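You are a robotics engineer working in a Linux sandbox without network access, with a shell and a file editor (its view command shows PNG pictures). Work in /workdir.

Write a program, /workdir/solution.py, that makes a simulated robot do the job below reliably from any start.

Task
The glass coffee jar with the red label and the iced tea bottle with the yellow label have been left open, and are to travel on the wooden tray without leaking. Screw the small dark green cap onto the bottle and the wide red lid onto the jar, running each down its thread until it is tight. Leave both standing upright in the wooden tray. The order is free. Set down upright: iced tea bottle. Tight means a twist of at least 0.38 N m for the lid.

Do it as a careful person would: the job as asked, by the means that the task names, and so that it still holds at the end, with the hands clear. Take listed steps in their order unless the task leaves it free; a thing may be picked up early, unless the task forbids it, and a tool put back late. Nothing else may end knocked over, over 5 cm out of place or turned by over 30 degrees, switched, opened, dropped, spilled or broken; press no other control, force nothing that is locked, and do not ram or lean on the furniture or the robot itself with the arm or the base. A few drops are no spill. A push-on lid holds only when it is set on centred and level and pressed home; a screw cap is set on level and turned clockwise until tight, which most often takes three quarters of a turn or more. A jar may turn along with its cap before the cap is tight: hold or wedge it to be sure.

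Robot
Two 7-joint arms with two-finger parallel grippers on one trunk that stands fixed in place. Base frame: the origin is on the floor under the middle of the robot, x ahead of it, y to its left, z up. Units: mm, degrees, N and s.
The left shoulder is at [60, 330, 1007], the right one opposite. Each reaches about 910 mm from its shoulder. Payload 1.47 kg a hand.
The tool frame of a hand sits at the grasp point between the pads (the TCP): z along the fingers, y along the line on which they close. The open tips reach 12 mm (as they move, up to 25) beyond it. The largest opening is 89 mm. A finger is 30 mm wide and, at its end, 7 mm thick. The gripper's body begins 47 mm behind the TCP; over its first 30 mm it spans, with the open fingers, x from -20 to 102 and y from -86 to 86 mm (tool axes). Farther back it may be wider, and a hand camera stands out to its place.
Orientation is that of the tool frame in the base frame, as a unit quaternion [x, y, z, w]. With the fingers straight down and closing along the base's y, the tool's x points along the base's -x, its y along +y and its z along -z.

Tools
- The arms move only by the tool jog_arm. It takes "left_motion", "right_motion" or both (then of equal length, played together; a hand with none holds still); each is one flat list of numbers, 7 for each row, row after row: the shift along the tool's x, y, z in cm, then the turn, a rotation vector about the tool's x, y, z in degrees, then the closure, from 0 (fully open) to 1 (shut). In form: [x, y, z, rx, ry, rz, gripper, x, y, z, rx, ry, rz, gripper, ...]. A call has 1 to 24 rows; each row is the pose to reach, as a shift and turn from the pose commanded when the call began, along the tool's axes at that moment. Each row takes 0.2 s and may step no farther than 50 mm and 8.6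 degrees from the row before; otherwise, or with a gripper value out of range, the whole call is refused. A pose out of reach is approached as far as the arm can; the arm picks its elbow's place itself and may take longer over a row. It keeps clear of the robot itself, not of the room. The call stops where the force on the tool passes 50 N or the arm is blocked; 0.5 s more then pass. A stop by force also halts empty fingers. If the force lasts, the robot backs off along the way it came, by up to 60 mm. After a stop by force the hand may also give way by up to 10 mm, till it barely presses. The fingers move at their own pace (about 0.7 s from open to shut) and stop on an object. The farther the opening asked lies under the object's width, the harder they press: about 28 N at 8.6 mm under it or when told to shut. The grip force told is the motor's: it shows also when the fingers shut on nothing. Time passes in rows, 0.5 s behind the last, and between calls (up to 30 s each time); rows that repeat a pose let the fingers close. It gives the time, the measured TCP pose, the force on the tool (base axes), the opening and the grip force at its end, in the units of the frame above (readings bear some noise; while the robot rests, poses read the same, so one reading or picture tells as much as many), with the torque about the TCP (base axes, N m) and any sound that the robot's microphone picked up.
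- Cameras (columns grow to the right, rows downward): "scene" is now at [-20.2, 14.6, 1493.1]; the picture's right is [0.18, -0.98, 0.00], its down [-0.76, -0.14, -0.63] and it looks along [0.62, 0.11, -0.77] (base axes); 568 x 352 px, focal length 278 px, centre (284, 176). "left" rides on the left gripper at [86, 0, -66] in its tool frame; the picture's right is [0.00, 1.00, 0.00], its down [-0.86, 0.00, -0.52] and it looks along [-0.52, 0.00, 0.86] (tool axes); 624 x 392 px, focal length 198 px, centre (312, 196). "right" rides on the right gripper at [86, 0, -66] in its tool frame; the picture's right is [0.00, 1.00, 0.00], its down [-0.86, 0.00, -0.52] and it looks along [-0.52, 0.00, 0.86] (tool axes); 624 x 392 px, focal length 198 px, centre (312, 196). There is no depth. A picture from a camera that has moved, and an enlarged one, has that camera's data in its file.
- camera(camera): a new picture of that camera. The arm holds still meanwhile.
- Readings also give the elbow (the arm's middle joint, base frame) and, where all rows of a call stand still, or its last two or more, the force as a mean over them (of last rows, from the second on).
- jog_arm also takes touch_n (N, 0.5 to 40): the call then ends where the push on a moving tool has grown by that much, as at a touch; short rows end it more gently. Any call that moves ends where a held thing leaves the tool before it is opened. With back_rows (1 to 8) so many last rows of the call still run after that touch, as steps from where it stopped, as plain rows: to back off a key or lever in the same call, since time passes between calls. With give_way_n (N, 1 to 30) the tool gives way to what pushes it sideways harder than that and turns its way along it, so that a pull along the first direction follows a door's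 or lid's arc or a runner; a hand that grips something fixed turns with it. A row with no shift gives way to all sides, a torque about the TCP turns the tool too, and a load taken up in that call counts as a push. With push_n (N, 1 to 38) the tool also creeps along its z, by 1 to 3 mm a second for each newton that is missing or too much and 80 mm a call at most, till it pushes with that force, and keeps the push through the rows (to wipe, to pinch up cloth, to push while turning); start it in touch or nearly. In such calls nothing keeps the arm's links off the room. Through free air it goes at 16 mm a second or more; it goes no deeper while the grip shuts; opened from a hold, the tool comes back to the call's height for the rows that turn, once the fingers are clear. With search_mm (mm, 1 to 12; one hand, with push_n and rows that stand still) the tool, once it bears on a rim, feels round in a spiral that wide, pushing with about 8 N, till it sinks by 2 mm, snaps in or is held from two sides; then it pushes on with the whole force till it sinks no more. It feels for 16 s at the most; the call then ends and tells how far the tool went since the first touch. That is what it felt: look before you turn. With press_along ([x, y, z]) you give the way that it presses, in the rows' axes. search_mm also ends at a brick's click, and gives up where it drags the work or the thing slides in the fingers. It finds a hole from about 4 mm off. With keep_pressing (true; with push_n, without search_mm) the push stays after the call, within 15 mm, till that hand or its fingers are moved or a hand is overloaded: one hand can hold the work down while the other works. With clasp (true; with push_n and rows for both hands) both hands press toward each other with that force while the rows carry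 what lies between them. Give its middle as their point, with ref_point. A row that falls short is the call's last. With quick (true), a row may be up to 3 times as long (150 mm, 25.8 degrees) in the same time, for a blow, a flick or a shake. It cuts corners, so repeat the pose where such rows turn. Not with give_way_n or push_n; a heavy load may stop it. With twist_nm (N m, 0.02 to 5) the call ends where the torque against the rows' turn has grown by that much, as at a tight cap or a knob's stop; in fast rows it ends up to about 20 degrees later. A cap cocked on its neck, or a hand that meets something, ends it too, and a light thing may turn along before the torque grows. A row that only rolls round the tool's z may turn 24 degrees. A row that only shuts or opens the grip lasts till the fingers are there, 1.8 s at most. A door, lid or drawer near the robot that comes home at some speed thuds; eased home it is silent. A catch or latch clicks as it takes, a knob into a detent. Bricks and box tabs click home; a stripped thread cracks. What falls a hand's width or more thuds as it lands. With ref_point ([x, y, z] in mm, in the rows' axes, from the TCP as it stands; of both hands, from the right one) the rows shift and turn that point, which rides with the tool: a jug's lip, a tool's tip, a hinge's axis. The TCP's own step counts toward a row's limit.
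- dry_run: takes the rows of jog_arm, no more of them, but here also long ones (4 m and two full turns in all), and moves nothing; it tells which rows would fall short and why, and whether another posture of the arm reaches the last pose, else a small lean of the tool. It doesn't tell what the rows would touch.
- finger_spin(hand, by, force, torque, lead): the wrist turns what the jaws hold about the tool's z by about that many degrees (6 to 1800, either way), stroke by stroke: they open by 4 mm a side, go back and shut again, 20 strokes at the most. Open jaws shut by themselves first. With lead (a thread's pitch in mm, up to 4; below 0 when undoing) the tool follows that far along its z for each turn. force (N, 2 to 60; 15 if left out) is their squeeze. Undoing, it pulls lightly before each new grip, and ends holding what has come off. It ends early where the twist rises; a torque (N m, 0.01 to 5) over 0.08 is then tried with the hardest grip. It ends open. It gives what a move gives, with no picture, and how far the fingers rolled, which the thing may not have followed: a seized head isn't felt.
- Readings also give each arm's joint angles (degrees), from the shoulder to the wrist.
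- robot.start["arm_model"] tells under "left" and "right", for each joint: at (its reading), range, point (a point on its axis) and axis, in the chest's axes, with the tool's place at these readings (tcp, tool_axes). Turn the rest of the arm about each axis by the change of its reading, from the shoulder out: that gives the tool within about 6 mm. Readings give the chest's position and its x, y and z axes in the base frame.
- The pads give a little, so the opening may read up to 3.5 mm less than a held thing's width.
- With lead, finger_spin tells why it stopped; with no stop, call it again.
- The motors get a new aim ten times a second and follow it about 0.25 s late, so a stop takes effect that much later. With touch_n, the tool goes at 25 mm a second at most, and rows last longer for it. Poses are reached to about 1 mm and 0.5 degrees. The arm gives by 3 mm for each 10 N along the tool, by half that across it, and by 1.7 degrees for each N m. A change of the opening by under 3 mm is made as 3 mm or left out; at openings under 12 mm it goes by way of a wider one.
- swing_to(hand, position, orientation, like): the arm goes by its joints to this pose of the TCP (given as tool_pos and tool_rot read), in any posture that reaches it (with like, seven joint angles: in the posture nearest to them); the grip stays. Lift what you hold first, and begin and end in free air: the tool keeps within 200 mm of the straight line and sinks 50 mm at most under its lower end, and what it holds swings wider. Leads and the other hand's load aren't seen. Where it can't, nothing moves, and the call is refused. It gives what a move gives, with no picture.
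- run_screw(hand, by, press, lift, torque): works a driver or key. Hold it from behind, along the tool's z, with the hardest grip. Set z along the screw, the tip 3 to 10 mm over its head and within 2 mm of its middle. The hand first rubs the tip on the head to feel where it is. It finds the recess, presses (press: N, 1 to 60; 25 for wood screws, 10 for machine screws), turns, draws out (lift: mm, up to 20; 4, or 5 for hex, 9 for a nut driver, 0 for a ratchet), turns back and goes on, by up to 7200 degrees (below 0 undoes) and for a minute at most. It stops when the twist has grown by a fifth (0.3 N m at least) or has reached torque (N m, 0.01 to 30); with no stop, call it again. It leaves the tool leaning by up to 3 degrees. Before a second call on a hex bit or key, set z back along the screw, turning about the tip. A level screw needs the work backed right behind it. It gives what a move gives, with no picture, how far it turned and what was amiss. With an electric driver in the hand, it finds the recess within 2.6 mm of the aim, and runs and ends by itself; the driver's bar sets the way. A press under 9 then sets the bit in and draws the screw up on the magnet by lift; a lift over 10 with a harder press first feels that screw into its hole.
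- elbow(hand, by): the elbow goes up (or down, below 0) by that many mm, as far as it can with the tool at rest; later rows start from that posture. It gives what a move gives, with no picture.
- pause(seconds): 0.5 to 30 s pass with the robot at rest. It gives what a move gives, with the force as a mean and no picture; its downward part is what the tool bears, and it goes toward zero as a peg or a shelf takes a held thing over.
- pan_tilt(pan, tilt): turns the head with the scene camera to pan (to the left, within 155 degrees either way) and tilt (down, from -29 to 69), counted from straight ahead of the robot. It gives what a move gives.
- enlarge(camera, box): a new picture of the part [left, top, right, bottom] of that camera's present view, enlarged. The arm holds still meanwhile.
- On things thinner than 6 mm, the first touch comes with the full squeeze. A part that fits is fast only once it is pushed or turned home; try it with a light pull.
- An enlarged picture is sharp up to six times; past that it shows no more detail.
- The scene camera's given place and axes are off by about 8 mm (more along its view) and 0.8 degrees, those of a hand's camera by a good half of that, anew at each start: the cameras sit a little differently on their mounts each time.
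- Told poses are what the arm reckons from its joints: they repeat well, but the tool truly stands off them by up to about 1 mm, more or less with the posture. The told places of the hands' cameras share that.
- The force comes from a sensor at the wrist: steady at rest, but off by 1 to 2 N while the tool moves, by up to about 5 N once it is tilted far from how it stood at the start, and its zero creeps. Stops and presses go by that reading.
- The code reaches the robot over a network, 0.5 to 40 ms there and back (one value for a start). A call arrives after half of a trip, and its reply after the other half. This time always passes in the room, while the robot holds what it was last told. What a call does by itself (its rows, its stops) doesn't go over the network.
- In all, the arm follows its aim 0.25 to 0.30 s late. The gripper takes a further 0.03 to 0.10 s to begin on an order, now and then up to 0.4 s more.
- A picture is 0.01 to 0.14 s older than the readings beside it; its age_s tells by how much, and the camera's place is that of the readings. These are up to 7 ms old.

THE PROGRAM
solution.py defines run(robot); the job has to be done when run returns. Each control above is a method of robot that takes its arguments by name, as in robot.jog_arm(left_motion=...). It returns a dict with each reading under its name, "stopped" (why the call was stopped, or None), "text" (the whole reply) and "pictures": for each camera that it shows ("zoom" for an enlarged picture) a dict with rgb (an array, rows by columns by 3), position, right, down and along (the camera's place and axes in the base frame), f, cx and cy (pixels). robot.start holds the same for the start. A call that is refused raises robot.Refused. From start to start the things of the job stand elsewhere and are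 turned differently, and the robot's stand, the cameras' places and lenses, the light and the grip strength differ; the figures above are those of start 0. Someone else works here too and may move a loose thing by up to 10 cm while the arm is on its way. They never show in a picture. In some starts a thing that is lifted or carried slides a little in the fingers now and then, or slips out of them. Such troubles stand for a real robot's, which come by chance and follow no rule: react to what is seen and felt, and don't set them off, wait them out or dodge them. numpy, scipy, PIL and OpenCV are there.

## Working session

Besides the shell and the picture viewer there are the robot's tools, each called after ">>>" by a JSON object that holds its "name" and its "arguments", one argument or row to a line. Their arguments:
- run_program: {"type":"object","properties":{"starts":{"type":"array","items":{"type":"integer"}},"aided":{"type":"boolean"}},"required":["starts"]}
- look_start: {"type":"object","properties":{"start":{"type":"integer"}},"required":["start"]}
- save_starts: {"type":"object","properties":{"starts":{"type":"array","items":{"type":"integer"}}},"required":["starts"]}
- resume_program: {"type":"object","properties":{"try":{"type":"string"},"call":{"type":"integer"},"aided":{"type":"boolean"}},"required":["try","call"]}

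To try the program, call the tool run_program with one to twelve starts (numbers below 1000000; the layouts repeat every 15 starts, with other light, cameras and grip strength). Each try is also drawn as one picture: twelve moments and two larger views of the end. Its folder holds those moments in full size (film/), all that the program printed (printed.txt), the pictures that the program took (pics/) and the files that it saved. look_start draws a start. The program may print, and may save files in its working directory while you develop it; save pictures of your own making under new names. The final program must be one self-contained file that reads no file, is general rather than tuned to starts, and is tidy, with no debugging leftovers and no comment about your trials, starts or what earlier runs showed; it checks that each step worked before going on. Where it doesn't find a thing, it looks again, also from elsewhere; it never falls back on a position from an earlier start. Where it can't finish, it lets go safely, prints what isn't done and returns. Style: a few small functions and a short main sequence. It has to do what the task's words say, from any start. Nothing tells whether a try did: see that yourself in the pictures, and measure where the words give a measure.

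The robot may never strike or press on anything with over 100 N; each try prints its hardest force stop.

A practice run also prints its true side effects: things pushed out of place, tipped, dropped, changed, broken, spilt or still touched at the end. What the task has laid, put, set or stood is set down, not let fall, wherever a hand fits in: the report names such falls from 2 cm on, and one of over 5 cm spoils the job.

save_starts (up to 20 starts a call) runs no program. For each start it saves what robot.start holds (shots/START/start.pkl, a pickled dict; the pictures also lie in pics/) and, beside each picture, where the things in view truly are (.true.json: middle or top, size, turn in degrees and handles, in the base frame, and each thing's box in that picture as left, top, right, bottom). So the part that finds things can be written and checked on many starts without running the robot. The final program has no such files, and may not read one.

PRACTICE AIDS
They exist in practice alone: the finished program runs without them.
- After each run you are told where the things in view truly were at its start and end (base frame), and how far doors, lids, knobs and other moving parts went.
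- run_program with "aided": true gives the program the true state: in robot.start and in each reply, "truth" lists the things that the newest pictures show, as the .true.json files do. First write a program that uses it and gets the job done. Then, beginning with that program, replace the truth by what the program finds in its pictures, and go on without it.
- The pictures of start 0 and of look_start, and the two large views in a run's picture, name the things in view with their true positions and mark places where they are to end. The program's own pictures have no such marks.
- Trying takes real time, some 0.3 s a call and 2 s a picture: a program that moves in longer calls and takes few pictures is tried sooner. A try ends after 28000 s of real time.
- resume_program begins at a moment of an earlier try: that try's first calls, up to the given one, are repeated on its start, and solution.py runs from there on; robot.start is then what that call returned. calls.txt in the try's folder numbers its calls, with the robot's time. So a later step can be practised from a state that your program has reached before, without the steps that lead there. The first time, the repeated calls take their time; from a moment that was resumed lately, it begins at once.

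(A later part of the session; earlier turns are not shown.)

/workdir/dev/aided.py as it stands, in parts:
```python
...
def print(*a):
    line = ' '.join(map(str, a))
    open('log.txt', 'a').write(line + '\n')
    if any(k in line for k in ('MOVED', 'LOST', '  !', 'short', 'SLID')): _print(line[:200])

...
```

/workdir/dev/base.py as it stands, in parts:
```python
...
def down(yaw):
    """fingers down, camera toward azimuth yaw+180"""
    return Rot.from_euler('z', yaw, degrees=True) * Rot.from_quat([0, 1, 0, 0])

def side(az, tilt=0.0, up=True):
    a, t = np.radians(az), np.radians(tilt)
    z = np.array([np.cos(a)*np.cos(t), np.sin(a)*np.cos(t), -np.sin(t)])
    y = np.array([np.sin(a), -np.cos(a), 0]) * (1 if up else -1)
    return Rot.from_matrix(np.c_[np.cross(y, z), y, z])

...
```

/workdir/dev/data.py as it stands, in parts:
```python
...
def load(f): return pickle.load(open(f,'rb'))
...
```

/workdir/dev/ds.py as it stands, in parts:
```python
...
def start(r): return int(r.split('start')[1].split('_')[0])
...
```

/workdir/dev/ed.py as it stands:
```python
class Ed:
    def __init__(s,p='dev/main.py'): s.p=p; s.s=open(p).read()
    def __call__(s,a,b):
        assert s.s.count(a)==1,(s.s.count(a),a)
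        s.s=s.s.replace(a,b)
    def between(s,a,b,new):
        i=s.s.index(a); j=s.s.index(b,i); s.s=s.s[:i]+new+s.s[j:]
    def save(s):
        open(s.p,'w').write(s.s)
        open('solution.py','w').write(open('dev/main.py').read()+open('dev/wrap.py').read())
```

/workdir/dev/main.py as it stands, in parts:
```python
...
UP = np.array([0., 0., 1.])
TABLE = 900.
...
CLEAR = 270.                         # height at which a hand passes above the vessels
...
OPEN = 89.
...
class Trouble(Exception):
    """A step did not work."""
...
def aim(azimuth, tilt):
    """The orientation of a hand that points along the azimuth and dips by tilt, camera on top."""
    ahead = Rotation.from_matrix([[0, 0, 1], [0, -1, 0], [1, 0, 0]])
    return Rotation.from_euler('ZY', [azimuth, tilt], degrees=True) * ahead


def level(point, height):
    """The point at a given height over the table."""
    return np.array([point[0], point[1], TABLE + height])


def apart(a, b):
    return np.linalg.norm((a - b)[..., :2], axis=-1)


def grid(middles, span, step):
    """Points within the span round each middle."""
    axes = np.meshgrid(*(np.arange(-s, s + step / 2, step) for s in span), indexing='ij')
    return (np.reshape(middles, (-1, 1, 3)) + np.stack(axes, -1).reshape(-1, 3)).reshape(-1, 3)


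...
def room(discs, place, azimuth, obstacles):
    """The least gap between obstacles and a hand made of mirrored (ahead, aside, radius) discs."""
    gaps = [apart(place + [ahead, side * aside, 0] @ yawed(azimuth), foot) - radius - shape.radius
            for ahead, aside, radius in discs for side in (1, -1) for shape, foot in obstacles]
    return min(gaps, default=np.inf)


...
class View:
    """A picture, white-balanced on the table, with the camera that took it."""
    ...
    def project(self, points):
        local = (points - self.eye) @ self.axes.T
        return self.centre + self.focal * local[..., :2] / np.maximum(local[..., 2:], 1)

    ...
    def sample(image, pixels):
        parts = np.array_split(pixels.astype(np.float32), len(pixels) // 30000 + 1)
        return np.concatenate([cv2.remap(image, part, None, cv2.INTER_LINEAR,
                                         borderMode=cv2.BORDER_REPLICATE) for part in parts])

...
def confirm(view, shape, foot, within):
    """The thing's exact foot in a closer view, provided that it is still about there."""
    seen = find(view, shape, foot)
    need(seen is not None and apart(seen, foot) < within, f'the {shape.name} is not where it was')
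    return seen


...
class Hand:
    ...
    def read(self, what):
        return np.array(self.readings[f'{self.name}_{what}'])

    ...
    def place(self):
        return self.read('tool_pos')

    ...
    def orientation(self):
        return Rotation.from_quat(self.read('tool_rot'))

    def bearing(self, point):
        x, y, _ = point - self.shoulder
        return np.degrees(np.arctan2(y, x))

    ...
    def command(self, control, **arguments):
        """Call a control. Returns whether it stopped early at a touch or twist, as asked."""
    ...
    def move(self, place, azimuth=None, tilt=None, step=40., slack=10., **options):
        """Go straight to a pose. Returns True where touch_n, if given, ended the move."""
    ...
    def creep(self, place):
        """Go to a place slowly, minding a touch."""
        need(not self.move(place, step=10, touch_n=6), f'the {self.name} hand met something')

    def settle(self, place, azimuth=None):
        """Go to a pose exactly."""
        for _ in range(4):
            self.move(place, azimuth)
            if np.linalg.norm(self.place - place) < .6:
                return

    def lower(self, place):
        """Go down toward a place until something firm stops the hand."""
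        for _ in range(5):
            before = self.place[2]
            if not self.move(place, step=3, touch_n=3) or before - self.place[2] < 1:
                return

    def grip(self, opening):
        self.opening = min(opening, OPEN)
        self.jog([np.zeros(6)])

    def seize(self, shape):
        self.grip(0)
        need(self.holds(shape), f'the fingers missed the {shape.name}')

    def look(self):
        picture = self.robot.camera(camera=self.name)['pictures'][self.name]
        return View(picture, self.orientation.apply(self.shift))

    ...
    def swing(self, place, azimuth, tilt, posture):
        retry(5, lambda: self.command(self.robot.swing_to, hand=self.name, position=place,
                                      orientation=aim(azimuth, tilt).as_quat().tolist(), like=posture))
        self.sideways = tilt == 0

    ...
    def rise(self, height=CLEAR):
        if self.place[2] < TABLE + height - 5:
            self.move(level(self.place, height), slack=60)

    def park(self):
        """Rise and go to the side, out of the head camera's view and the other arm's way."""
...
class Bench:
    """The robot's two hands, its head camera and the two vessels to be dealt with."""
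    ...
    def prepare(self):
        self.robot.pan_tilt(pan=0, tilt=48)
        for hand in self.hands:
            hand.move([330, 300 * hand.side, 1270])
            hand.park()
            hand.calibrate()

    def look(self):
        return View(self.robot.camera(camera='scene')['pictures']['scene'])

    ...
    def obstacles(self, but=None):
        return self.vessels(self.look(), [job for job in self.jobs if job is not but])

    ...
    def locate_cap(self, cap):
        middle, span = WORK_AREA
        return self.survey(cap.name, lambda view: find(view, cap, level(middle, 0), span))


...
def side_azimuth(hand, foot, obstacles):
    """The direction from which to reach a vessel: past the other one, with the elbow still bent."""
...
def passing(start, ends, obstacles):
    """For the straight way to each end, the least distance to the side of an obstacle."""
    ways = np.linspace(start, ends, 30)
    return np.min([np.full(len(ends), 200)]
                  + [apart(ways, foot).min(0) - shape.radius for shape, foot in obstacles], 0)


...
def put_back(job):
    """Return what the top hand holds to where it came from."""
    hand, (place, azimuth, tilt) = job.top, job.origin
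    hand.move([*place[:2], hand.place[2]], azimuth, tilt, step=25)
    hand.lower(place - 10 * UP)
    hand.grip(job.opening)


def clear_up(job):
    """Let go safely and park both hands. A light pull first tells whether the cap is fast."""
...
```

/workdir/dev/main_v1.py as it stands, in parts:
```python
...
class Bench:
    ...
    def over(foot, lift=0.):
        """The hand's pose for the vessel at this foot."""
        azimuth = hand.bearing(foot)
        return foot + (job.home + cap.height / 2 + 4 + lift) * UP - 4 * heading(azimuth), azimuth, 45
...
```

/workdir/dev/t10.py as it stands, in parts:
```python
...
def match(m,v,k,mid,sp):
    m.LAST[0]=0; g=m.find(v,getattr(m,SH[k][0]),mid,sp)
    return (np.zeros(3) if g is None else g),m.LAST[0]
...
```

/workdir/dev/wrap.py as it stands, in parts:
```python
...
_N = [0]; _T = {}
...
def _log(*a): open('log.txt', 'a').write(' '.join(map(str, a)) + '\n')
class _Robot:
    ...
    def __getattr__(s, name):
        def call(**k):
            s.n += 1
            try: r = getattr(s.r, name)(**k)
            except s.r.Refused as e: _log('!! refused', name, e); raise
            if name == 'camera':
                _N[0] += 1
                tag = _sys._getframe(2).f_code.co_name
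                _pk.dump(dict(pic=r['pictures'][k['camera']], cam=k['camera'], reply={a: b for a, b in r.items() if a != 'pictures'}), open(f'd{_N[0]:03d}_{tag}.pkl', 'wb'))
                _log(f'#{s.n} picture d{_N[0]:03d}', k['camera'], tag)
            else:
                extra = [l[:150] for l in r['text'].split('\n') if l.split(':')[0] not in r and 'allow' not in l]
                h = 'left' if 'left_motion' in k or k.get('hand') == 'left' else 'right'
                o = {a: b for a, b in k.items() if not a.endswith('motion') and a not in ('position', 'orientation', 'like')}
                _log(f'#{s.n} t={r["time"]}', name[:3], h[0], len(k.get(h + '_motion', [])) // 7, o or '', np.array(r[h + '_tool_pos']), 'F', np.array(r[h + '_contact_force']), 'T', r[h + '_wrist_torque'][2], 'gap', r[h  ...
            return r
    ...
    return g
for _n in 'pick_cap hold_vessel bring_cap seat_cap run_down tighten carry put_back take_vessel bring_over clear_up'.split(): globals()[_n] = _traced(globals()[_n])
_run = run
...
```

View /workdir/v.png

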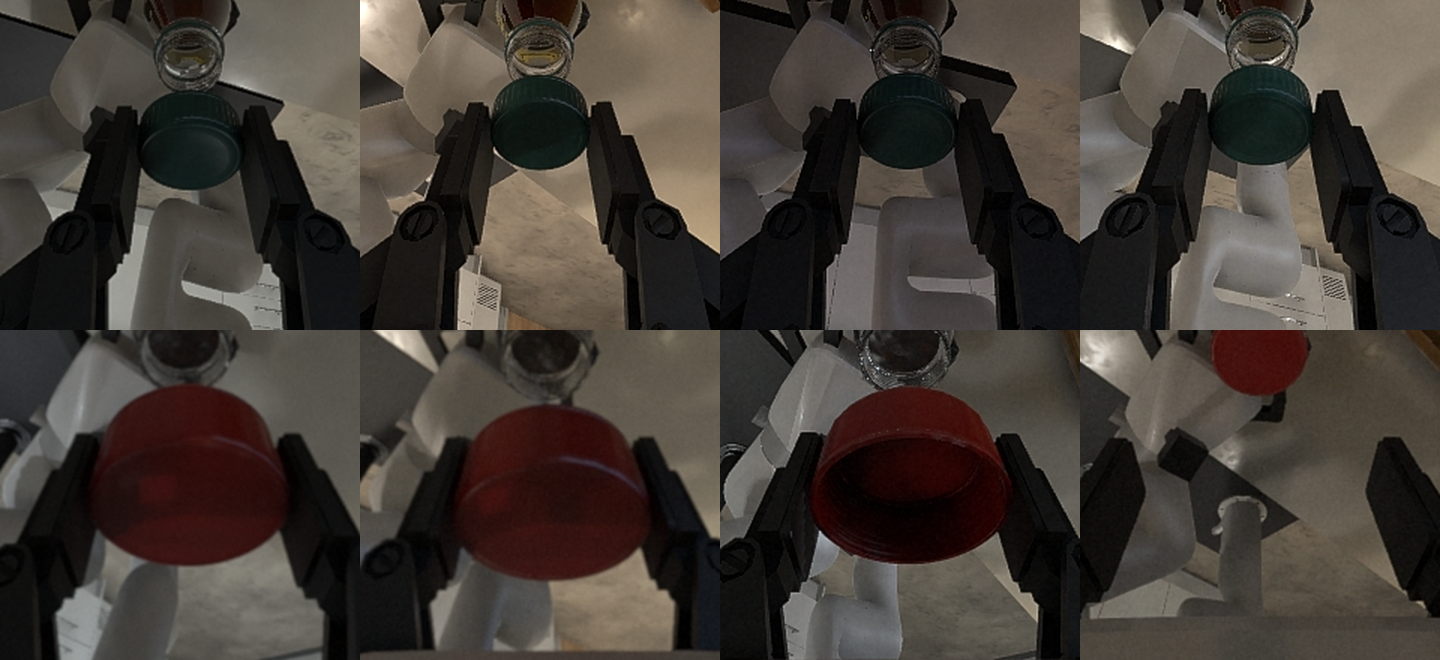

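```bash
cd /workdir; python - <<'E'
import re,glob
for r in ['015_start101','017_start114','018_start127','018_start129']:
    L=open(f'runs/{r}/log.txt').read().split('\n'); out=[]; pend=None
    for i,l in enumerate(L[:-1]):
        m=re.match(r'#(\d+) t=([\d.]+) jog (.) (\d+) .*?\[ *([-\d.]+) +([-\d.]+) +([-\d.]+) *\] F .* gap ([\d.]+) ([\d.]+)',l)
        if m and m[8]=='0.0' and 'STOP' in l: pend=[round(float(m[k])) for k in (5,6,7)]
        m=re.search(r'FIND red lid \[ *([-\d.]+) +([-\d.]+) +900',l)
        if m and pend: out.append(f'{pend}->({float(m[1]):.0f},{float(m[2]):.0f})'); pend=None
    print(r,' '.join(out))
E
n=$(grep -n "left the tool" runs/015_start102/log.txt | head -1 | cut -d: -f1); sed -n "$((n-4)),$((n))p" runs/015_start102/log.txt | cut -c1-150; tail -22 runs/018_start129/log.txt | cut -c1-130
python - <<'E'
import sys,pickle,numpy as np
sys.path.insert(0,'/workdir/dev'); import main as M
d=pickle.load(open('/workdir/runs/018_start129/d003_survey.pkl','rb')); v=M.View(d['pic'])
for y in (-500,0,500):
    xs=np.arange(150,450,5.); P=np.c_[xs,np.full_like(xs,y),np.full_like(xs,900)]
    b=v.sample(v.image,v.project(P[None]))[0][:,:3].mean(-1); print(y,'edge x',xs[np.argmax(abs(np.diff(b)))])
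E
```

```text
015_start101 
017_start114 [420, 401, 1200]->(387,454)
018_start127 [426, 263, 1184]->(396,298) [397, 300, 1012]->(399,301)
018_start129 [427, 295, 1188]->(461,128) [432, 318, 1190]->(441,250) [437, 83, 1177]->(405,104) [437, 54, 1175]->(457,63) [427, 263, 1191]->(428,303) [420, 400, 1199]->(427,415) [426, 430, 1249]->(445,425)
#240 t=355.7 jog l 1  [ 521.2  194.1 1058. ] F [-1.9 -1.4  0.2] T 0.19 gap 65.6 27.9 
#241 t=356.6 jog l 1  [ 520.3  194.4 1072.5] F [-2.  -1.4 -4.9] T 0.2 gap 65.6 27.2 
>> bring_over
#242 t=357.8 jog l 3  [ 521.8  193.9 1140.7] F [-1.9 -1.7  0.5] T 0.23 gap 0.0 22.5 
!! bring_over Trouble('the left arm was stopped in row 3 (left hand): the held thing left the tool; the commanded pose is now the measured one')
   FIND red lid [ 440.   -24.4 1041. ] q=0.46  shift [-0.7 -1.1  0. ]
#805 t=1491.8 jog l 8 {'touch_n': 6} [ 437.1  -21.4 1058.6] F [ 0.3 -0.2 -0.3] T 0.02 gap 88.8 0.1  
#806 t=1493.5 jog l 1  [ 437.2  -21.4 1058.7] F [-0.4  0.1 -0.2] T -0.01 gap 64.8 21.3  
#807 t=1494.4 jog l 1  [ 437.3  -21.4 1072.6] F [ 0.2 -0.1 -5.5] T -0.01 gap 64.8 21.6  
>> bring_over
#808 t=1495.6 jog l 3  [ 436.9  -21.5 1140.6] F [ 0.4  0.  -5.6] T -0.01 gap 64.8 21.9  
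#809 picture d147 left bring_over
   TRAY (array([760., -80., 909.]), 90)
#810 t=1498.6 jog l 11  [ 696.8   51.4 1139.1] F [ 0.2 -0.2 -5.1] T 0.02 gap 65.2 22.0  
#811 picture d148 left bring_over
   TRAY (array([ 760., -105.,  909.]), 90)
#812 t=1502.3 jog l 15 {'touch_n': 3} [ 696.5   51.6 1095.4] F [ 0.3 -0.2 -5.3] T 0.02 gap 65.2 21.3  
#813 t=1505.4 jog l 14 {'touch_n': 3} [ 696.5   50.5 1067.8] F [ 0.4 -0.3 -2.7] T 0.0 gap 64.8 22.4  STOP
#814 t=1506.5 jog l 5 {'touch_n': 3} [ 696.1   51.2 1068. ] F [ 1.1 -0.7 -1.9] T -0.01 gap 65.2 21.5  STOP
#815 t=1507.7 jog l 1  [ 696.6   51.6 1067.8] F [ 0.3 -0.2 -0.2] T 0.03 gap 88.8 0.2  
#816 t=1509.1 jog l 4  [ 659.6   67.9 1127.6] F [ 0.5  0.  -0.4] T 0.0 gap 88.8 0.1  
#817 picture d149 left carry
   FIND red lid [ 701.1   47.9 1050. ] q=0.35  shift [ 1.1 -2.1  0. ]
>> clear_up
#818 t=1510.0 jog l 1  [ 659.9   67.7 1127.6] F [ 0.3 -0.1 -0.4] T 0.02 gap 88.8 0.1  
#819 t=1511.0 jog l 2  [ 659.7   67.9 1190.4] F [ 0.5 -0.1 -0.4] T 0.01 gap 88.8 0.0  
#820 t=1513.8 jog l 11  [ 399.7  379.8 1249.3] F [ 0.4  0.1 -0.4] T 0.01 gap 88.8 0.1  
-500 edge x 265.0
0 edge x 260.0
500 edge x 260.0
```

```bash
cd /workdir; python - <<'E'
import pickle
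s=pickle.load(open('shots/0/start.pkl','rb'))
for j in s['arm_model']['left']['joints'] if isinstance(s['arm_model']['left'],dict) and 'joints' in s['arm_model']['left'] else s['arm_model']['left'].items(): print(j)
E
grep -l dry_run -r dev runs/*/solution.py | head -3; grep -h "dry_run" -A3 runs/00[2-9]*/solution.py | head -20; head -c 900 runs/002_start1/printed.txt
```

```text
('at', [37.96, -14.96, 4.62, 84.6, 1.27, 110.33, -137.13])
('range', [[-175.0, 175.0], [-116.0, 118.0], [-175.0, 175.0], [-3.0, 181.0], [-175.0, 175.0], [-95.0, 178.0], [-175.0, 175.0]])
('point', [[60.0, 330.0, 0.0], [60.0, 330.0, 0.0], [0.4, 376.5, 283.1], [37.6, 342.1, 296.6], [252.2, 140.6, 488.1], [252.2, 140.6, 488.1], [307.9, 88.9, 391.1]])
('axis', [[0.0, 0.0, -1.0], [0.6151, 0.7885, 0.0], [0.2035, -0.1588, -0.9661], [0.6745, 0.738, 0.0208], [-0.6874, 0.638, -0.3471], [0.6803, 0.733, 0.0], [0.0002, -0.0002, 1.0]])
('slides', [False, False, False, False, False, False, False])
('tcp', [307.8, 89.0, 241.3])
('tool_axes', [[-1.0, 0.0, 0.0002], [0.0, 1.0, 0.0002], [-0.0002, 0.0002, -1.0]])head: cannot open 'runs/002_start1/printed.txt' for reading: No such file or directory
```

```bash
cd /workdir; cp dev/main.py dev/main_v3.py; python - <<'E'
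import sys; sys.path.insert(0,'dev')
from ed import Ed
e=Ed()
e('''    def jog(self, rows, **options):
        """Play rows of (shift in mm, turn) in the tool's axes."""
        closure = 1 - self.opening / OPEN
        motion = [float(v) for row in rows for v in (*np.divide(row[:3], 10), *row[3:], closure)]
        return self.command(self.robot.jog_arm, **{f'{self.name}_motion': motion}, **options)
''','''    def motion(self, rows):
        """The controls' argument for rows of (shift in mm, turn) in the tool's axes."""
        closure = 1 - self.opening / OPEN
        return {f'{self.name}_motion': [float(v) for row in rows
                                        for v in (*np.divide(row[:3], 10), *row[3:], closure)]}

    def rows(self, poses):
        """The rows that lead through poses of (x, y, z, azimuth, tilt)."""
        back = self.orientation.inv()
        return [np.r_[back.apply(pose[:3] - self.place),
                      (back * aim(*pose[3:])).as_rotvec(degrees=True)] for pose in poses]

    def jog(self, rows, **options):
        return self.command(self.robot.jog_arm, **self.motion(rows), **options)
''')
e('''            back = self.orientation.inv()
            if self.jog([np.r_[back.apply(pose[:3] - self.place),
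                               (back * aim(*pose[3:])).as_rotvec(degrees=True)]
                         for pose in poses], **options):
''','''            if self.jog(self.rows(poses), **options):
''')
e.save()
E
cat > dev/x_dry.py <<'E'

def run(robot):
    bench = Bench(robot); bench.prepare()
    for job in bench.jobs:
        hand = job.top
        for foot in [(390, 300), (400, 100), (540, 170), (430, 450), (440, 250)][:5 if hand.side > 0 else 1]:
            foot = level((foot[0], foot[1] * hand.side), 0); b = hand.bearing(foot)
            hand.move(level(foot, CLEAR), b, 90); out = []
            for s in range(-120, 121, 20):
                a = b + s
                poses = [np.r_[level(foot, CLEAR), (a + b) / 2, 90], np.r_[level(foot, CLEAR), a, 90], np.r_[level(foot, 70), a, 90]] + [np.r_[level(foot, 30), a, t] for t in (60, 30, 75, 120)]
                r = robot.dry_run(**hand.motion(hand.rows(poses)))
                if s in (-120, 0) and hand.side < 0: print({k: v for k, v in r.items() if k != 'pictures'})
                out.append(f'{s}:{len(r["text"])}')
            print(hand.name, foot, ' '.join(out))
        hand.park()
E
cat dev/main.py dev/x_dry.py > solution.py
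```

```text
(no output)
```

>>> {"name": "run_program", "arguments": {
  "starts": [7]
}}

```text
start 7: the program ran to its end; ended at 34 s after 97 calls; force stops 0; side effects: none; picture: runs/019_start7/film.png
truly, at the start (base frame, mm): iced tea bottle middle [433.0, -85.0, 1001.0], turned 45.0 degrees; coffee jar middle [431.0, 145.0, 981.0], turned -3.0 degrees; tray top [793.0, -4.0, 909.0], turned 180.0 degrees; lid middle [440.0, 266.0, 913.0], turned -90.0 degrees; lid middle [440.0, -220.0, 907.0], turned -90.0 degrees
truly, at the end (base frame, mm): iced tea bottle middle [433.0, -85.0, 1001.0], turned 45.0 degrees; coffee jar middle [431.0, 145.0, 981.0], turned -3.0 degrees; tray top [793.0, -4.0, 909.0], turned 180.0 degrees; lid middle [440.0, 266.0, 913.0], turned -90.0 degrees; lid middle [440.0, -220.0, 907.0], turned -90.0 degrees; sponge middle [650.0, 360.0, 916.0]
{'stopped': None, 'text': 'every row is in reach', 'every row is in reach': ''}
{'stopped': None, 'text': 'every row is in reach', 'every row is in reach': ''}
right [ 390. -300.  900.] -120:21 -100:21 -80:21 -60:21 -40:21 -20:21 0:21 20:21 40:21 60:21 80:21 100:21 120:21
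left [390. 300. 900.] -120:21 -100:21 -80:21 -60:21 -40:21 -20:21 0:21 20:21 40:21 60:21 80:21 100:21 120:21
left [400. 100. 900.] -120:21 -100:21 -80:21 -60:21 -40:21 -20:21 0:21 20:21 40:21 60:21 80:21 100:21 120:21
left [540. 170. 900.] -120:21 -100:21 -80:21 -60:21 -40:21 -20:21 0:21 20:21 40:21 60:21 80:21 100:21 120:21
left [430. 450. 900.] -120:21 -100:21 -80:21 -60:21 -40:21 -20:21 0:21 20:21 40:21 60:21 80:21 100:21 120:21
left [440. 250. 900.] -120:21 -100:21 -80:21 -60:21 -40:21 -20:21 0:21 20:21 40:21 60:21 80:21 100:21 120:21
```

```bash
cd /workdir; cp dev/main_v3.py dev/main.py; python - <<'E'
import sys; sys.path.insert(0,'dev')
from ed import Ed
e=Ed()
e.between('def pick_cap(bench, job):','def side_azimuth(','''def clearest(hand, discs, foot, obstacles, limit):
    """The azimuth within the limit round the straight one that leaves the hand the most room."""
    straight = hand.bearing(foot)
    return max(straight + np.arange(-limit, limit + 1, 10),
               key=lambda a: min(room(discs, foot, a, obstacles), 45) - .03 * abs(a - straight))


def approach_cap(job, foot, azimuth):
    """Come down over the lying cap. Returns its exact foot and the last view of it."""
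    hand = job.top
    hand.move(level(foot, CLEAR), azimuth, 90)
    foot = confirm(hand.look(), job.cap, foot, 45)
    hand.move(level(foot, CLEAR))
    hand.creep(level(foot, 70))
    view = hand.look()
    return confirm(view, job.cap, foot, 10), view


def turn_over(job, foot, obstacles):
    """Right an upturned cap in two quarter turns, standing it on its edge in between."""
    hand, cap, tip = job.top, job.cap, job.grasp_depth - 3
    discs = [(0, job.opening / 2 + 30, 12), (-50, 72, 14), (60, 72, 14), (110, 0, 40), (160, 0, 40)]
    discs += [(-back, 0, 55) for back in range(100, 301, 50)]
    azimuth = clearest(hand, discs, foot, obstacles, 100)
    hand.rise()
    foot, _ = approach_cap(job, foot, azimuth)
    flat, on_edge, lifted = cap.height / 2, cap.radius, cap.radius + 20

    def grasp(corner, tilt, behind):
        """The cap's middle in the tool's axes, when a pad's lowest corner is just off the table."""
        return [corner, 0, tip] + aim(0, tilt).inv().apply([-behind, 0, flat - 2.5])

    def pose(middle, height, tilt):
        return level(foot, height) - aim(azimuth, tilt).apply(middle), azimuth, tilt

    hand.move(*pose(grasp(-15, 30, 2), flat + 45, 30))
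    for middle, start, end in (grasp(-15, 30, 2), flat, on_edge), (grasp(15, 120, 8), on_edge, flat):
        hand.move(*pose(middle, start + 8, 30))
        hand.creep(pose(middle, start, 30)[0])
        job.origin = pose(middle, start, 30)
        hand.seize(cap)
        hand.move(*pose(middle, lifted, 30))
        hand.move(*pose(middle, lifted, 120))
        hand.lower(pose(middle, end - 3, 120)[0])
        hand.grip(2 * cap.radius + 12)
    hand.move(hand.place + 60 * UP)
    hand.move(level(foot, CLEAR), tilt=90)


def pick_cap(bench, job):
    """Take the cap from above and wait with it at the side."""
    hand, cap = job.top, job.cap
    discs = (0, 20, 36), (0, job.opening / 2 + 30, 12), (60, 0, 10), (95, 0, 18)
    foot, vessels = bench.locate_cap(cap), bench.obstacles()
    azimuth = clearest(hand, discs, foot, vessels, 150)
    hand.grip(job.opening)
    foot, view = approach_cap(job, foot, azimuth)
    if upturned(view, cap, foot):
        turn_over(job, foot, vessels)
        raise Trouble(f'the {cap.name} lay upside down')
    grasp = level(foot, job.grasp_depth)
    hand.settle(level(grasp, 60))
    hand.creep(grasp)
    hand.settle(grasp)
    job.origin = grasp, azimuth, 90
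    hand.seize(cap)
    hand.rise()
    hand.move([480, 400 * hand.side, TABLE + CLEAR], 0)


''')
e('def find_tray(view','''def upturned(view, cap, foot):
    return False


def find_tray(view''')
e.save()
E
cat > dev/x_flip.py <<'E'

def run(robot):
    robot = _Robot(robot)
    bench = Bench(robot); bench.prepare()
    for job in bench.jobs:
        hand, cap = job.top, job.cap
        discs = (0, 20, 36), (0, job.opening / 2 + 30, 12), (60, 0, 10), (95, 0, 18)
        for k in range(3):
            try:
                foot, vessels = bench.locate_cap(cap), bench.obstacles()
                azimuth = clearest(hand, discs, foot, vessels, 150)
                hand.grip(job.opening)
                foot, view = approach_cap(job, foot, azimuth)
                _log('SAMPLE', cap.name, k, _N[0], foot, hand.orientation.apply(hand.shift).tolist())
                print(cap.name, k, foot, upturned(view, cap, foot))
                if k < 2: turn_over(job, foot, vessels)
            except Trouble as t: print(t)
            hand.grip(job.opening); hand.park()
E
sed -i "s/extra or '', 'STOP'/extra or '', 'el', round(r[h + '_elbow'][2]), 'STOP'/; s/for _n in 'pick_cap/for _n in 'turn_over pick_cap/" dev/wrap.py
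cat dev/main.py dev/wrap.py dev/x_flip.py > solution.py
```

```text
(no output)
```

>>> {"name": "run_program", "arguments": {
  "starts": [7]
}}

```text
start 7: the program crashed; ended at 293 s after 161 calls; force stops 0; side effects: none; picture: runs/020_start7/film.png
truly, at the start (base frame, mm): iced tea bottle middle [433.0, -85.0, 1001.0], turned 45.0 degrees; coffee jar middle [431.0, 145.0, 981.0], turned -3.0 degrees; tray top [793.0, -4.0, 909.0], turned 180.0 degrees; lid middle [440.0, 266.0, 913.0], turned -90.0 degrees; lid middle [440.0, -220.0, 907.0], turned -90.0 degrees
truly, at the end (base frame, mm): iced tea bottle middle [433.0, -85.0, 1001.0], turned 45.0 degrees; coffee jar middle [424.0, 143.0, 981.0], turned 7.0 degrees; tray top [793.0, -4.0, 909.0], turned 180.0 degrees; lid middle [436.0, 266.0, 913.0], turned -67.0 degrees; sponge middle [650.0, 360.0, 916.0]; lid middle [437.0, -221.0, 907.0], turned -109.0 degrees; spray bottle middle [820.0, 405.0, 1035.0], turned -110.0 degrees
truly, parts that move: spray bottle trigger turns from 0 (shut) to 20 (open) degrees: -0 at the start, -0 to -0 on the way, -0 at the end
green cap 0 [ 439.6 -219.8  900. ] False
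green cap 1 [ 437.9 -221.2  900. ] False
green cap 2 [ 436.5 -220.6  900. ] False
red lid 0 [440.6 264.6 900. ] False
red lid 1 [437.5 262.8 900. ] False
the left arm fell short
Traceback (most recent call last):
  File "solution.py", line 848, in run
    hand.grip(job.opening); hand.park()
                            ~~~~~~~~~^^
  File "solution.py", line 363, in park
    self.rise()
    ~~~~~~~~~^^
  File "solution.py", line 359, in rise
    self.move(level(self.place, height), slack=60)
    ~~~~~~~~~^^^^^^^^^^^^^^^^^^^^^^^^^^^^^^^^^^^^^
  File "solution.py", line 306, in move
    need(np.linalg.norm(self.place - poses[-1, :3]) < slack, f'the {self.name} arm fell short')
    ~~~~^^^^^^^^^^^^^^^^^^^^^^^^^^^^^^^^^^^^^^^^^^^^^^^^^^^^^^^^^^^^^^^^^^^^^^^^^^^^^^^^^^^^^^^
  File "solution.py", line 48, in need
    raise Trouble(complaint)
<run_path>.Trouble: the left arm fell short
```

```bash
cd /workdir; awk '/>> turn_over/{n++} n>=3' runs/020_start7/log.txt | cut -c1-140 | head -75; ls runs/020_start7 | tr '\n' ' '
```

```text
>> turn_over
#101 t=179.7 jog l 6  [ 441.3  264.7 1170.4] F [ 0.1 -0.3 -0.1] T 0.0 gap 88.8 0.0  el 1303 
#102 t=183.0 jog l 14  [ 441.   264.3 1170.1] F [ 0.  -0.3  0.3] T -0.01 gap 88.8 0.1  el 1304 
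#103 picture d023 left approach_cap
   FIND red lid [438.3 264.9 900. ] q=0.54  shift [-2.3  0.3  0. ]
#104 t=184.0 jog l 1  [ 438.1  264.8 1169.7] F [-0.2 -0.1  0.1] T 0.0 gap 88.8 0.0  el 1303 
#105 t=192.5 jog l 20 {'touch_n': 6} [437.5 264.6 970.5] F [0.  0.  0.2] T 0.01 gap 88.8 0.0  el 1302 
#106 picture d024 left approach_cap
   FIND red lid [438.6 266.3 900. ] q=0.53  shift [0.3 1.4 0. ]
#107 t=196.2 jog l 10  [431.2 267.1 970.2] F [-0.3 -1.6  1.2] T 0.22 gap 88.8 0.2  el 1226 
#108 t=197.3 jog l 1  [431.5 267.7 933. ] F [ 0.1 -1.7  1.2] T 0.22 gap 88.8 0.0  el 1236 
#109 t=198.1 jog l 1 {'touch_n': 6} [431.3 267.7 925.3] F [-0.1 -1.1  1. ] T 0.14 gap 88.8 0.1  el 1241 
#110 t=199.9 jog l 1  [431.3 266.9 925.1] F [ 0.  -1.4  1. ] T 0.19 gap 64.9 22.0  el 1241 
#111 t=200.8 jog l 2  [431.7 268.1 965.7] F [-0.3 -1.5  0.9] T 0.18 gap 64.9 22.0  el 1241 
#112 t=204.7 jog l 14  [450.3 263.5 960.3] F [-0.6  0.6 -0.8] T 0.03 gap 64.9 22.0  el 1273 
#113 t=206.9 jog l 8 {'touch_n': 3} [450.6 264.5 941.8] F [-0.5  0.8  0. ] T 0.02 gap 64.9 21.6  el 1272 STOP
#114 t=207.8 jog l 2 {'touch_n': 3} [450.7 264.5 941.8] F [-0.5  0.9 -0.3] T 0.04 gap 64.9 21.7  el 1272 STOP
#115 t=208.8 jog l 1  [450.7 264.5 941.7] F [-1.   0.6 -0.5] T 0.04 gap 77.9 0.1  el 1271 
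#116 t=212.3 jog l 14  [425.6 268.6 945.7] F [-0.1 -1.4  0.8] T 0.2 gap 77.9 0.0  el 1235 
#117 t=213.2 jog l 1 {'touch_n': 6} [424.5 268.5 937.7] F [ 0.1 -1.9  0.9] T 0.24 gap 77.9 0.0  el 1234 
#118 t=214.7 jog l 1  [424.6 268.5 937.8] F [-0.1 -1.8  0.8] T 0.23 gap 66.4 21.6  el 1234 
#119 t=215.5 jog l 1  [425.4 268.7 957.7] F [-0.2 -1.6  0.3] T 0.22 gap 66.4 21.7  el 1236 
#120 t=219.3 jog l 14  [443.2 265.9 967.5] F [-0.5  0.5 -0.4] T 0.04 gap 66.4 21.6  el 1277 
#121 t=222.7 jog l 15 {'touch_n': 3} [442.2 264.8 931.4] F [-0.5  0.7  0. ] T 0.04 gap 66.4 22.0  el 1271 STOP
#122 t=223.6 jog l 3 {'touch_n': 3} [442.2 264.8 931.4] F [-0.4  0.4 -0.1] T 0.02 gap 66.4 22.0  el 1271 STOP
#123 t=224.5 jog l 1  [442.3 265.1 931.3] F [-0.5  0.3 -0.9] T 0.02 gap 78.3 0.2  el 1272 
#124 t=225.5 jog l 2  [443.1 264.7 991.8] F [-0.2  0.6 -0.7] T 0.04 gap 78.3 0.0  el 1279 
#125 t=227.1 jog l 5  [ 438.7  266.5 1170.4] F [ 0.4 -0.5  0.3] T 0.01 gap 78.3 0.1  el 1288 
#126 t=228.0 jog l 1  [ 438.9  266.5 1169.7] F [ 0.2 -0.5  0.4] T 0.0 gap 88.8 0.0  el 1288 
#127 t=229.6 jog l 5  [ 399.6  379.4 1250.3] F [ 0.5 -1.6  0.6] T 0.12 gap 88.8 0.0  el 1258 
#128 picture d025 scene survey
   FIND red lid [456.2 260.9 900. ] q=0.65  
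#129 picture d026 scene obstacles
   FIND iced tea bottle [443.5 -89.7 900. ] q=0.71  
   FIND coffee jar [442.1 138.8 900. ] q=0.41  
#130 t=230.9 jog l 1  [ 400.   379.6 1249.8] F [ 0.1 -1.1  0.8] T 0.09 gap 88.8 0.1  el 1258 
#131 t=234.5 jog l 15  [ 456.1  260.6 1170.8] F [0.5 0.1 0.5] T -0.01 gap 88.8 0.0  el 1247 
#132 picture d027 left approach_cap
   FIND red lid [438.8 262.6 900. ] q=0.59  shift [-17.5   1.7   0. ]
#133 t=235.4 jog l 1  [ 438.7  262.9 1170. ] F [ 0.2 -0.2  0.2] T 0.01 gap 88.8 0.0  el 1242 
#134 t=243.9 jog l 21 {'touch_n': 6} [439.2 261.6 969.4] F [ 0.4 -0.5  0.3] T 0.0 gap 88.8 0.0  el 1188 
#135 picture d028 left approach_cap
   FIND red lid [437.5 262.8 900. ] q=0.52  shift [-1.3  0.3  0. ]
SAMPLE red lid 1 28 [437.5 262.8 900. ] [-0.0711544958588808, -2.6212219652277877, -5.603939011688694]
>> turn_over
#136 t=246.1 jog l 6  [ 438.2  262.8 1170.1] F [ 0.1 -0.6  0.3] T 0.0 gap 88.8 0.0  el 1244 
#137 t=249.6 jog l 14  [ 438.3  263.1 1170. ] F [ 0.3 -0.4  0.4] T 0.01 gap 88.8 0.1  el 1282 
#138 picture d029 left approach_cap
   FIND red lid [434. 265. 900.] q=0.53  shift [-3.5  2.2  0. ]
#139 t=250.5 jog l 1  [ 434.  265. 1170.] F [ 0.4 -0.2  0.1] T 0.0 gap 88.8 0.0  el 1281 
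#140 t=259.0 jog l 21 {'touch_n': 6} [433.4 266.  970.2] F [ 0.4 -0.4  0.2] T 0.0 gap 88.8 0.1  el 1266 
#141 picture d030 left approach_cap
   FIND red lid [434.9 266.2 900. ] q=0.50  shift [0.9 1.1 0. ]
#142 t=262.1 jog l 10  [427.7 268.1 970.1] F [ 0.3 -1.5  0.8] T 0.19 gap 88.8 0.0  el 1217 
#143 t=263.4 jog l 1  [427.8 267.3 933.6] F [ 0.  -1.4  0.9] T 0.2 gap 88.8 0.0  el 1237 
#144 t=264.6 jog l 1 {'touch_n': 6} [427.8 267.2 925. ] F [-0.1 -1.6  1.1] T 0.23 gap 88.8 0.1  el 1248 
#145 t=266.3 jog l 1  [427.8 267.2 924.9] F [ 0.  -1.7  1.2] T 0.23 gap 65.5 21.7  el 1248 
#146 t=267.2 jog l 2  [427.3 267.3 965.6] F [ 0.2 -1.6  0.9] T 0.2 gap 65.5 22.0  el 1245 
#147 t=270.9 jog l 14  [444.9 264.5 958.5] F [ 0.3  0.9 -0.6] T 0.06 gap 65.1 20.6  el 1200 
#148 t=273.0 jog l 8 {'touch_n': 3} [445.4 263.6 943.5] F [-0.1  0.2 -0.2] T 0.02 gap 65.1 20.7  el 1194 STOP
#149 t=274.1 jog l 3 {'touch_n': 3} [446.5 263.7 943.4] F [-0.3  0.5 -0.2] T 0.02 gap 65.1 20.4  el 1193 STOP
#150 t=275.0 jog l 1  [446.5 263.7 943.4] F [-0.4  0.3 -0.5] T 0.02 gap 78.3 0.2  el 1193 
#151 t=278.6 jog l 14  [420.7 268.6 945.4] F [-0.2 -1.6  1. ] T 0.21 gap 78.3 0.0  el 1235 
#152 t=279.5 jog l 1 {'touch_n': 6} [421.7 268.7 938.5] F [ 0.  -1.3  0.8] T 0.18 gap 78.3 0.1  el 1236 
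#153 t=281.2 jog l 1  [421.6 268.8 938.2] F [-0.1 -1.4  0.8] T 0.18 gap 65.1 22.1  el 1236 
#154 t=281.9 jog l 1  [421.1 268.8 958.1] F [-0.2 -1.6  0.6] T 0.21 gap 65.1 21.8  el 1236 
#155 t=285.6 jog l 14  [438.3 264.1 965.5] F [-0.5  0.6 -0.5] T 0.04 gap 65.1 22.0  el 1208 
#156 t=288.2 jog l 14 {'touch_n': 3} [438.9 265.9 939.8] F [-0.4  0.5 -0.4] T 0.03 gap 65.1 21.8  el 1195 STOP
#157 t=289.3 jog l 6 {'touch_n': 3} [438.8 265.8 939.2] F [-0.1  0.6 -0.5] T 0.04 gap 65.1 21.7  el 1195 STOP
#158 t=290.2 jog l 1  [438.9 265.8 939.2] F [-0.2  0.5 -0.6] T 0.03 gap 78.3 0.0  el 1195 
#159 t=291.2 jog l 2  [437.2 265.4 979.5] F [-0.6  0.3 -0.4] T 0.02 gap 78.3 0.1  el 1217 
!! turn_over Trouble('the left arm fell short')
#160 t=292.2 jog l 1  [437.3 265.5 979.5] F [-0.5  0.4 -0.3] T 0.02 gap 88.8 0.1  el 1217 
#161 t=292.9 jog l 5  [436.4 265.4 982.7] F [-0.5  0.6 -0.5] T 0.04 gap 88.8 0.1  el 1218 
calls.txt d001_calibrate.pkl d002_calibrate.pkl d003_survey.pkl d004_obstacles.pkl d005_approach_cap.pkl d006_approach_cap.pkl d007_approach_cap.pkl d008_approach_cap.pkl d009_survey.pkl d010_obstacles.pkl d011_approach_cap.pkl d012_approach_cap.pkl d013_approach_cap.pkl d014_approach_cap.pkl d015_survey.pkl d016_obstacles.pkl d017_approach_cap.pkl d018_approach_cap.pkl d019_survey.pkl d020_obstacles.pkl d021_approach_cap.pkl d022_approach_cap.pkl d023_approach_cap.pkl d024_approach_cap.pkl d025_survey.pkl d026_obstacles.pkl d027_approach_cap.pkl d028_approach_cap.pkl d029_approach_cap.pkl d030_approach_cap.pkl film film.png log.txt pics printed.txt solution.py 
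```

View /workdir/runs/020_start7/film.png

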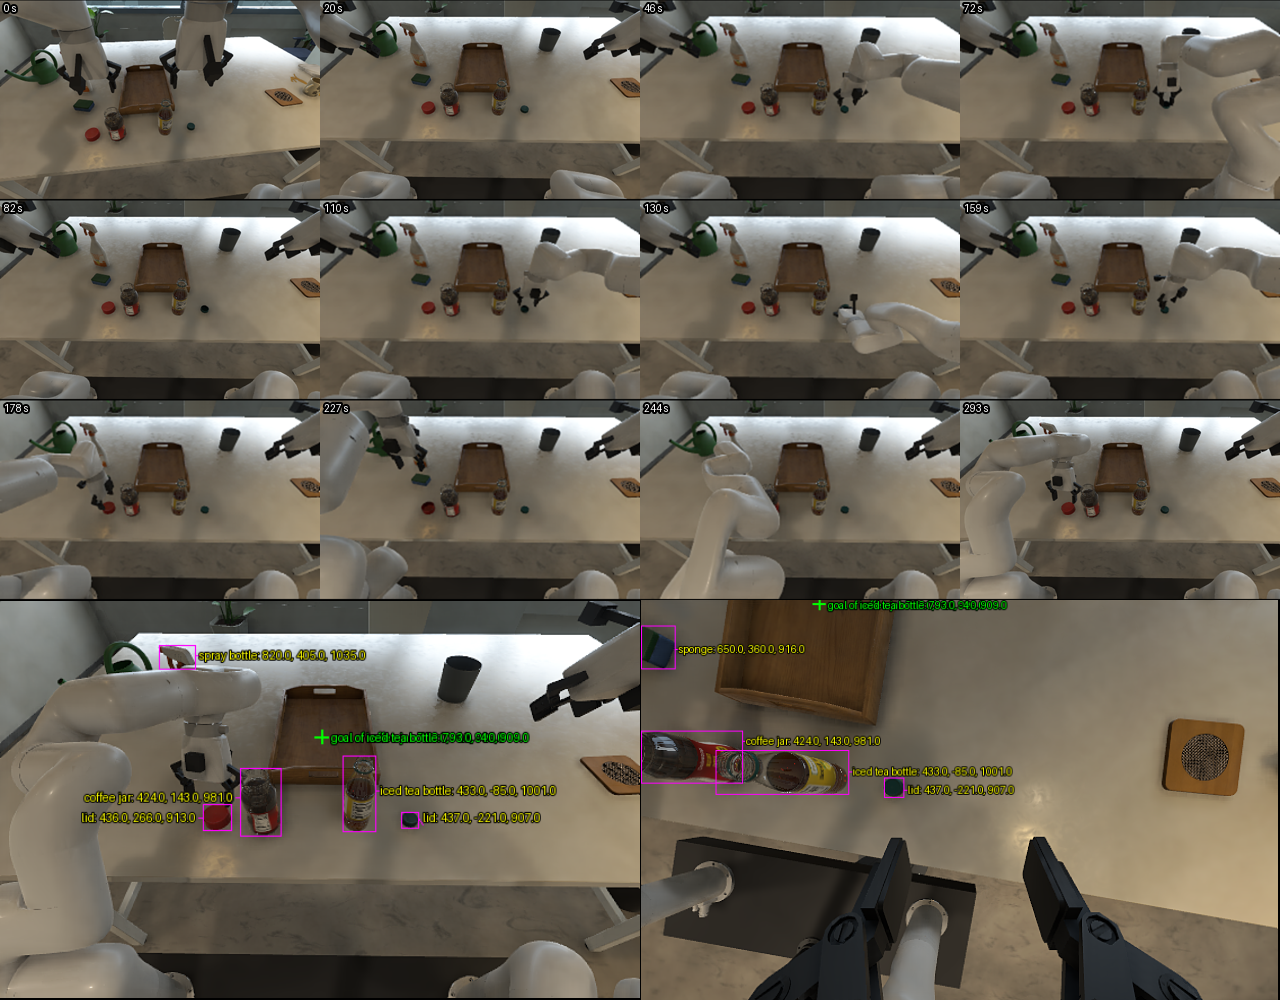

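```bash
cd /workdir; python - <<'E'
import sys; sys.path.insert(0,'dev')
from ed import Ed
e=Ed()
e.between('def clearest(','def side_azimuth(','''def approach_cap(job, foot, azimuth):
    """Come down over the lying cap. Returns its exact foot and whether it lies upside down."""
    hand = job.top
    hand.move(level(foot, CLEAR), azimuth, 90)
    foot = confirm(hand.look(), job.cap, foot, 45)
    hand.move(level(foot, CLEAR))
    hand.creep(level(foot, 70))
    view = hand.look()
    foot = confirm(view, job.cap, foot, 10)
    return foot, upturned(view, job.cap, foot)


def turn_over(job, foot, azimuth):
    """Right an upturned cap in two quarter turns, standing it on its edge in between."""
    hand, cap = job.top, job.cap
    flat, on_edge, lifted = cap.height / 2, cap.radius, cap.radius + 20

    def grasp(corner, tilt, behind):
        """The cap's middle in the tool's axes when a pad's lowest corner is just off the table."""
        return [corner, 0, job.grasp_depth - 3] + aim(0, tilt).inv().apply([-behind, 0, flat - 2.5])

    def pose(middle, height, tilt):
        return level(foot, height) - aim(azimuth, tilt).apply(middle), azimuth, tilt

    first, second = grasp(-15, 30, 2), grasp(15, 120, 8)
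    hand.move(*pose(first, flat + 45, 30))
    for middle, start, end in (first, flat, on_edge), (second, on_edge, flat):
        job.origin = pose(middle, start, 30)
        hand.move(*pose(middle, start + 8, 30))
        hand.creep(job.origin[0])
        hand.seize(cap)
        hand.move(*pose(middle, lifted, 30))
        hand.move(*pose(middle, lifted, 120))
        hand.lower(pose(middle, end - 3, 120)[0])
        hand.grip(2 * cap.radius + 12)
    hand.move(level(foot, 90), tilt=90)


def take_cap(job, foot, azimuth):
    hand, grasp = job.top, level(foot, job.grasp_depth)
    hand.settle(level(grasp, 60))
    hand.creep(grasp)
    hand.settle(grasp)
    job.origin = grasp, azimuth, 90
    hand.seize(job.cap)


def right_cap(job, vessels):
    """Lay the upturned cap in the hand down where there is room, and turn it over."""
    hand, azimuth = job.top, -50 * job.top.side
    spots = grid(level((430, 400 * hand.side), 0), (0, 100, 0), 20)
    merit = 3 * np.minimum(passing(spots, spots, vessels), 190) - apart(spots, hand.place)
    spot = spots[merit.argmax()]
    clear = passing(hand.place, spot[None], vessels)[0] > 60
    hand.rise(job.grasp_depth + 25 if clear else CLEAR)
    hand.move(level(spot, hand.place[2] - TABLE), step=20)
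    job.origin = level(spot, job.grasp_depth), azimuth, 90
    put_back(job)
    hand.rise()
    foot, still_upturned = approach_cap(job, spot, azimuth)
    if still_upturned:
        turn_over(job, foot, azimuth)


def pick_cap(bench, job):
    """Take the cap from above and wait with it at the side."""
    hand, cap = job.top, job.cap
    discs = (0, 20, 36), (0, job.opening / 2 + 30, 12), (60, 0, 10), (95, 0, 18)
    foot, vessels = bench.locate_cap(cap), bench.obstacles()
    straight = hand.bearing(foot)
    azimuth = max(straight + np.arange(-150, 151, 10),
                  key=lambda a: min(room(discs, foot, a, vessels), 45) - .03 * abs(a - straight))
    hand.grip(job.opening)
    foot, wrong_way_up = approach_cap(job, foot, azimuth)
    take_cap(job, foot, azimuth)
    if wrong_way_up:
        right_cap(job, vessels)
        raise Trouble(f'the {cap.name} lay upside down')
    hand.rise()
    hand.move([480, 400 * hand.side, TABLE + CLEAR], 0)


''')
e('''            self.move(level(self.place, height), slack=60)''','''            self.move(level(self.place, height), tilt=min(5 * round(self.tilt / 5), 90), slack=60)''')
e('''        if self.sideways:
            self.move(*self.ready)
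            self.swing(*self.parked, [20, -35, -10, 100, 0, 70, 0])
        else:
            self.move(*self.parked)
''','''        self.move(*(self.ready if self.sideways else self.parked))
        self.swing(*self.parked, [20, -35, -10, 100, 0, 70, 0])
''')
e.save()
E
sed -i "s/'el', round(r\[h + '_elbow'\]\[2\]), 'STOP'/'q', [round(v) for v in r[h + '_joint angles']], 'STOP'/" dev/wrap.py
cat > dev/x_flip.py <<'E'

_truth = [False]
_upturned = upturned
def upturned(view, cap, foot):
    _pk.dump((view.eye, cap.name, foot, _truth[0]), open(f's{_N[0]:03d}.smp', 'wb'))
    print(cap.name[0], 'is', int(_truth[0]), 'saw', int(_upturned(view, cap, foot)), end='; ')
    return True
def run(robot):
    robot = _Robot(robot)
    bench = Bench(robot); bench.prepare()
    for job in bench.jobs:
        _truth[0] = False
        for k in range(2):
            try: pick_cap(bench, job)
            except Trouble as t:
                if 'upside' in str(t): _truth[0] = not _truth[0]
                else: print(t)
            clear_up(job)
E
cat dev/main.py dev/wrap.py dev/x_flip.py > solution.py; python -c "import ast;ast.parse(open('solution.py').read())"
```

```text
(no output)
```

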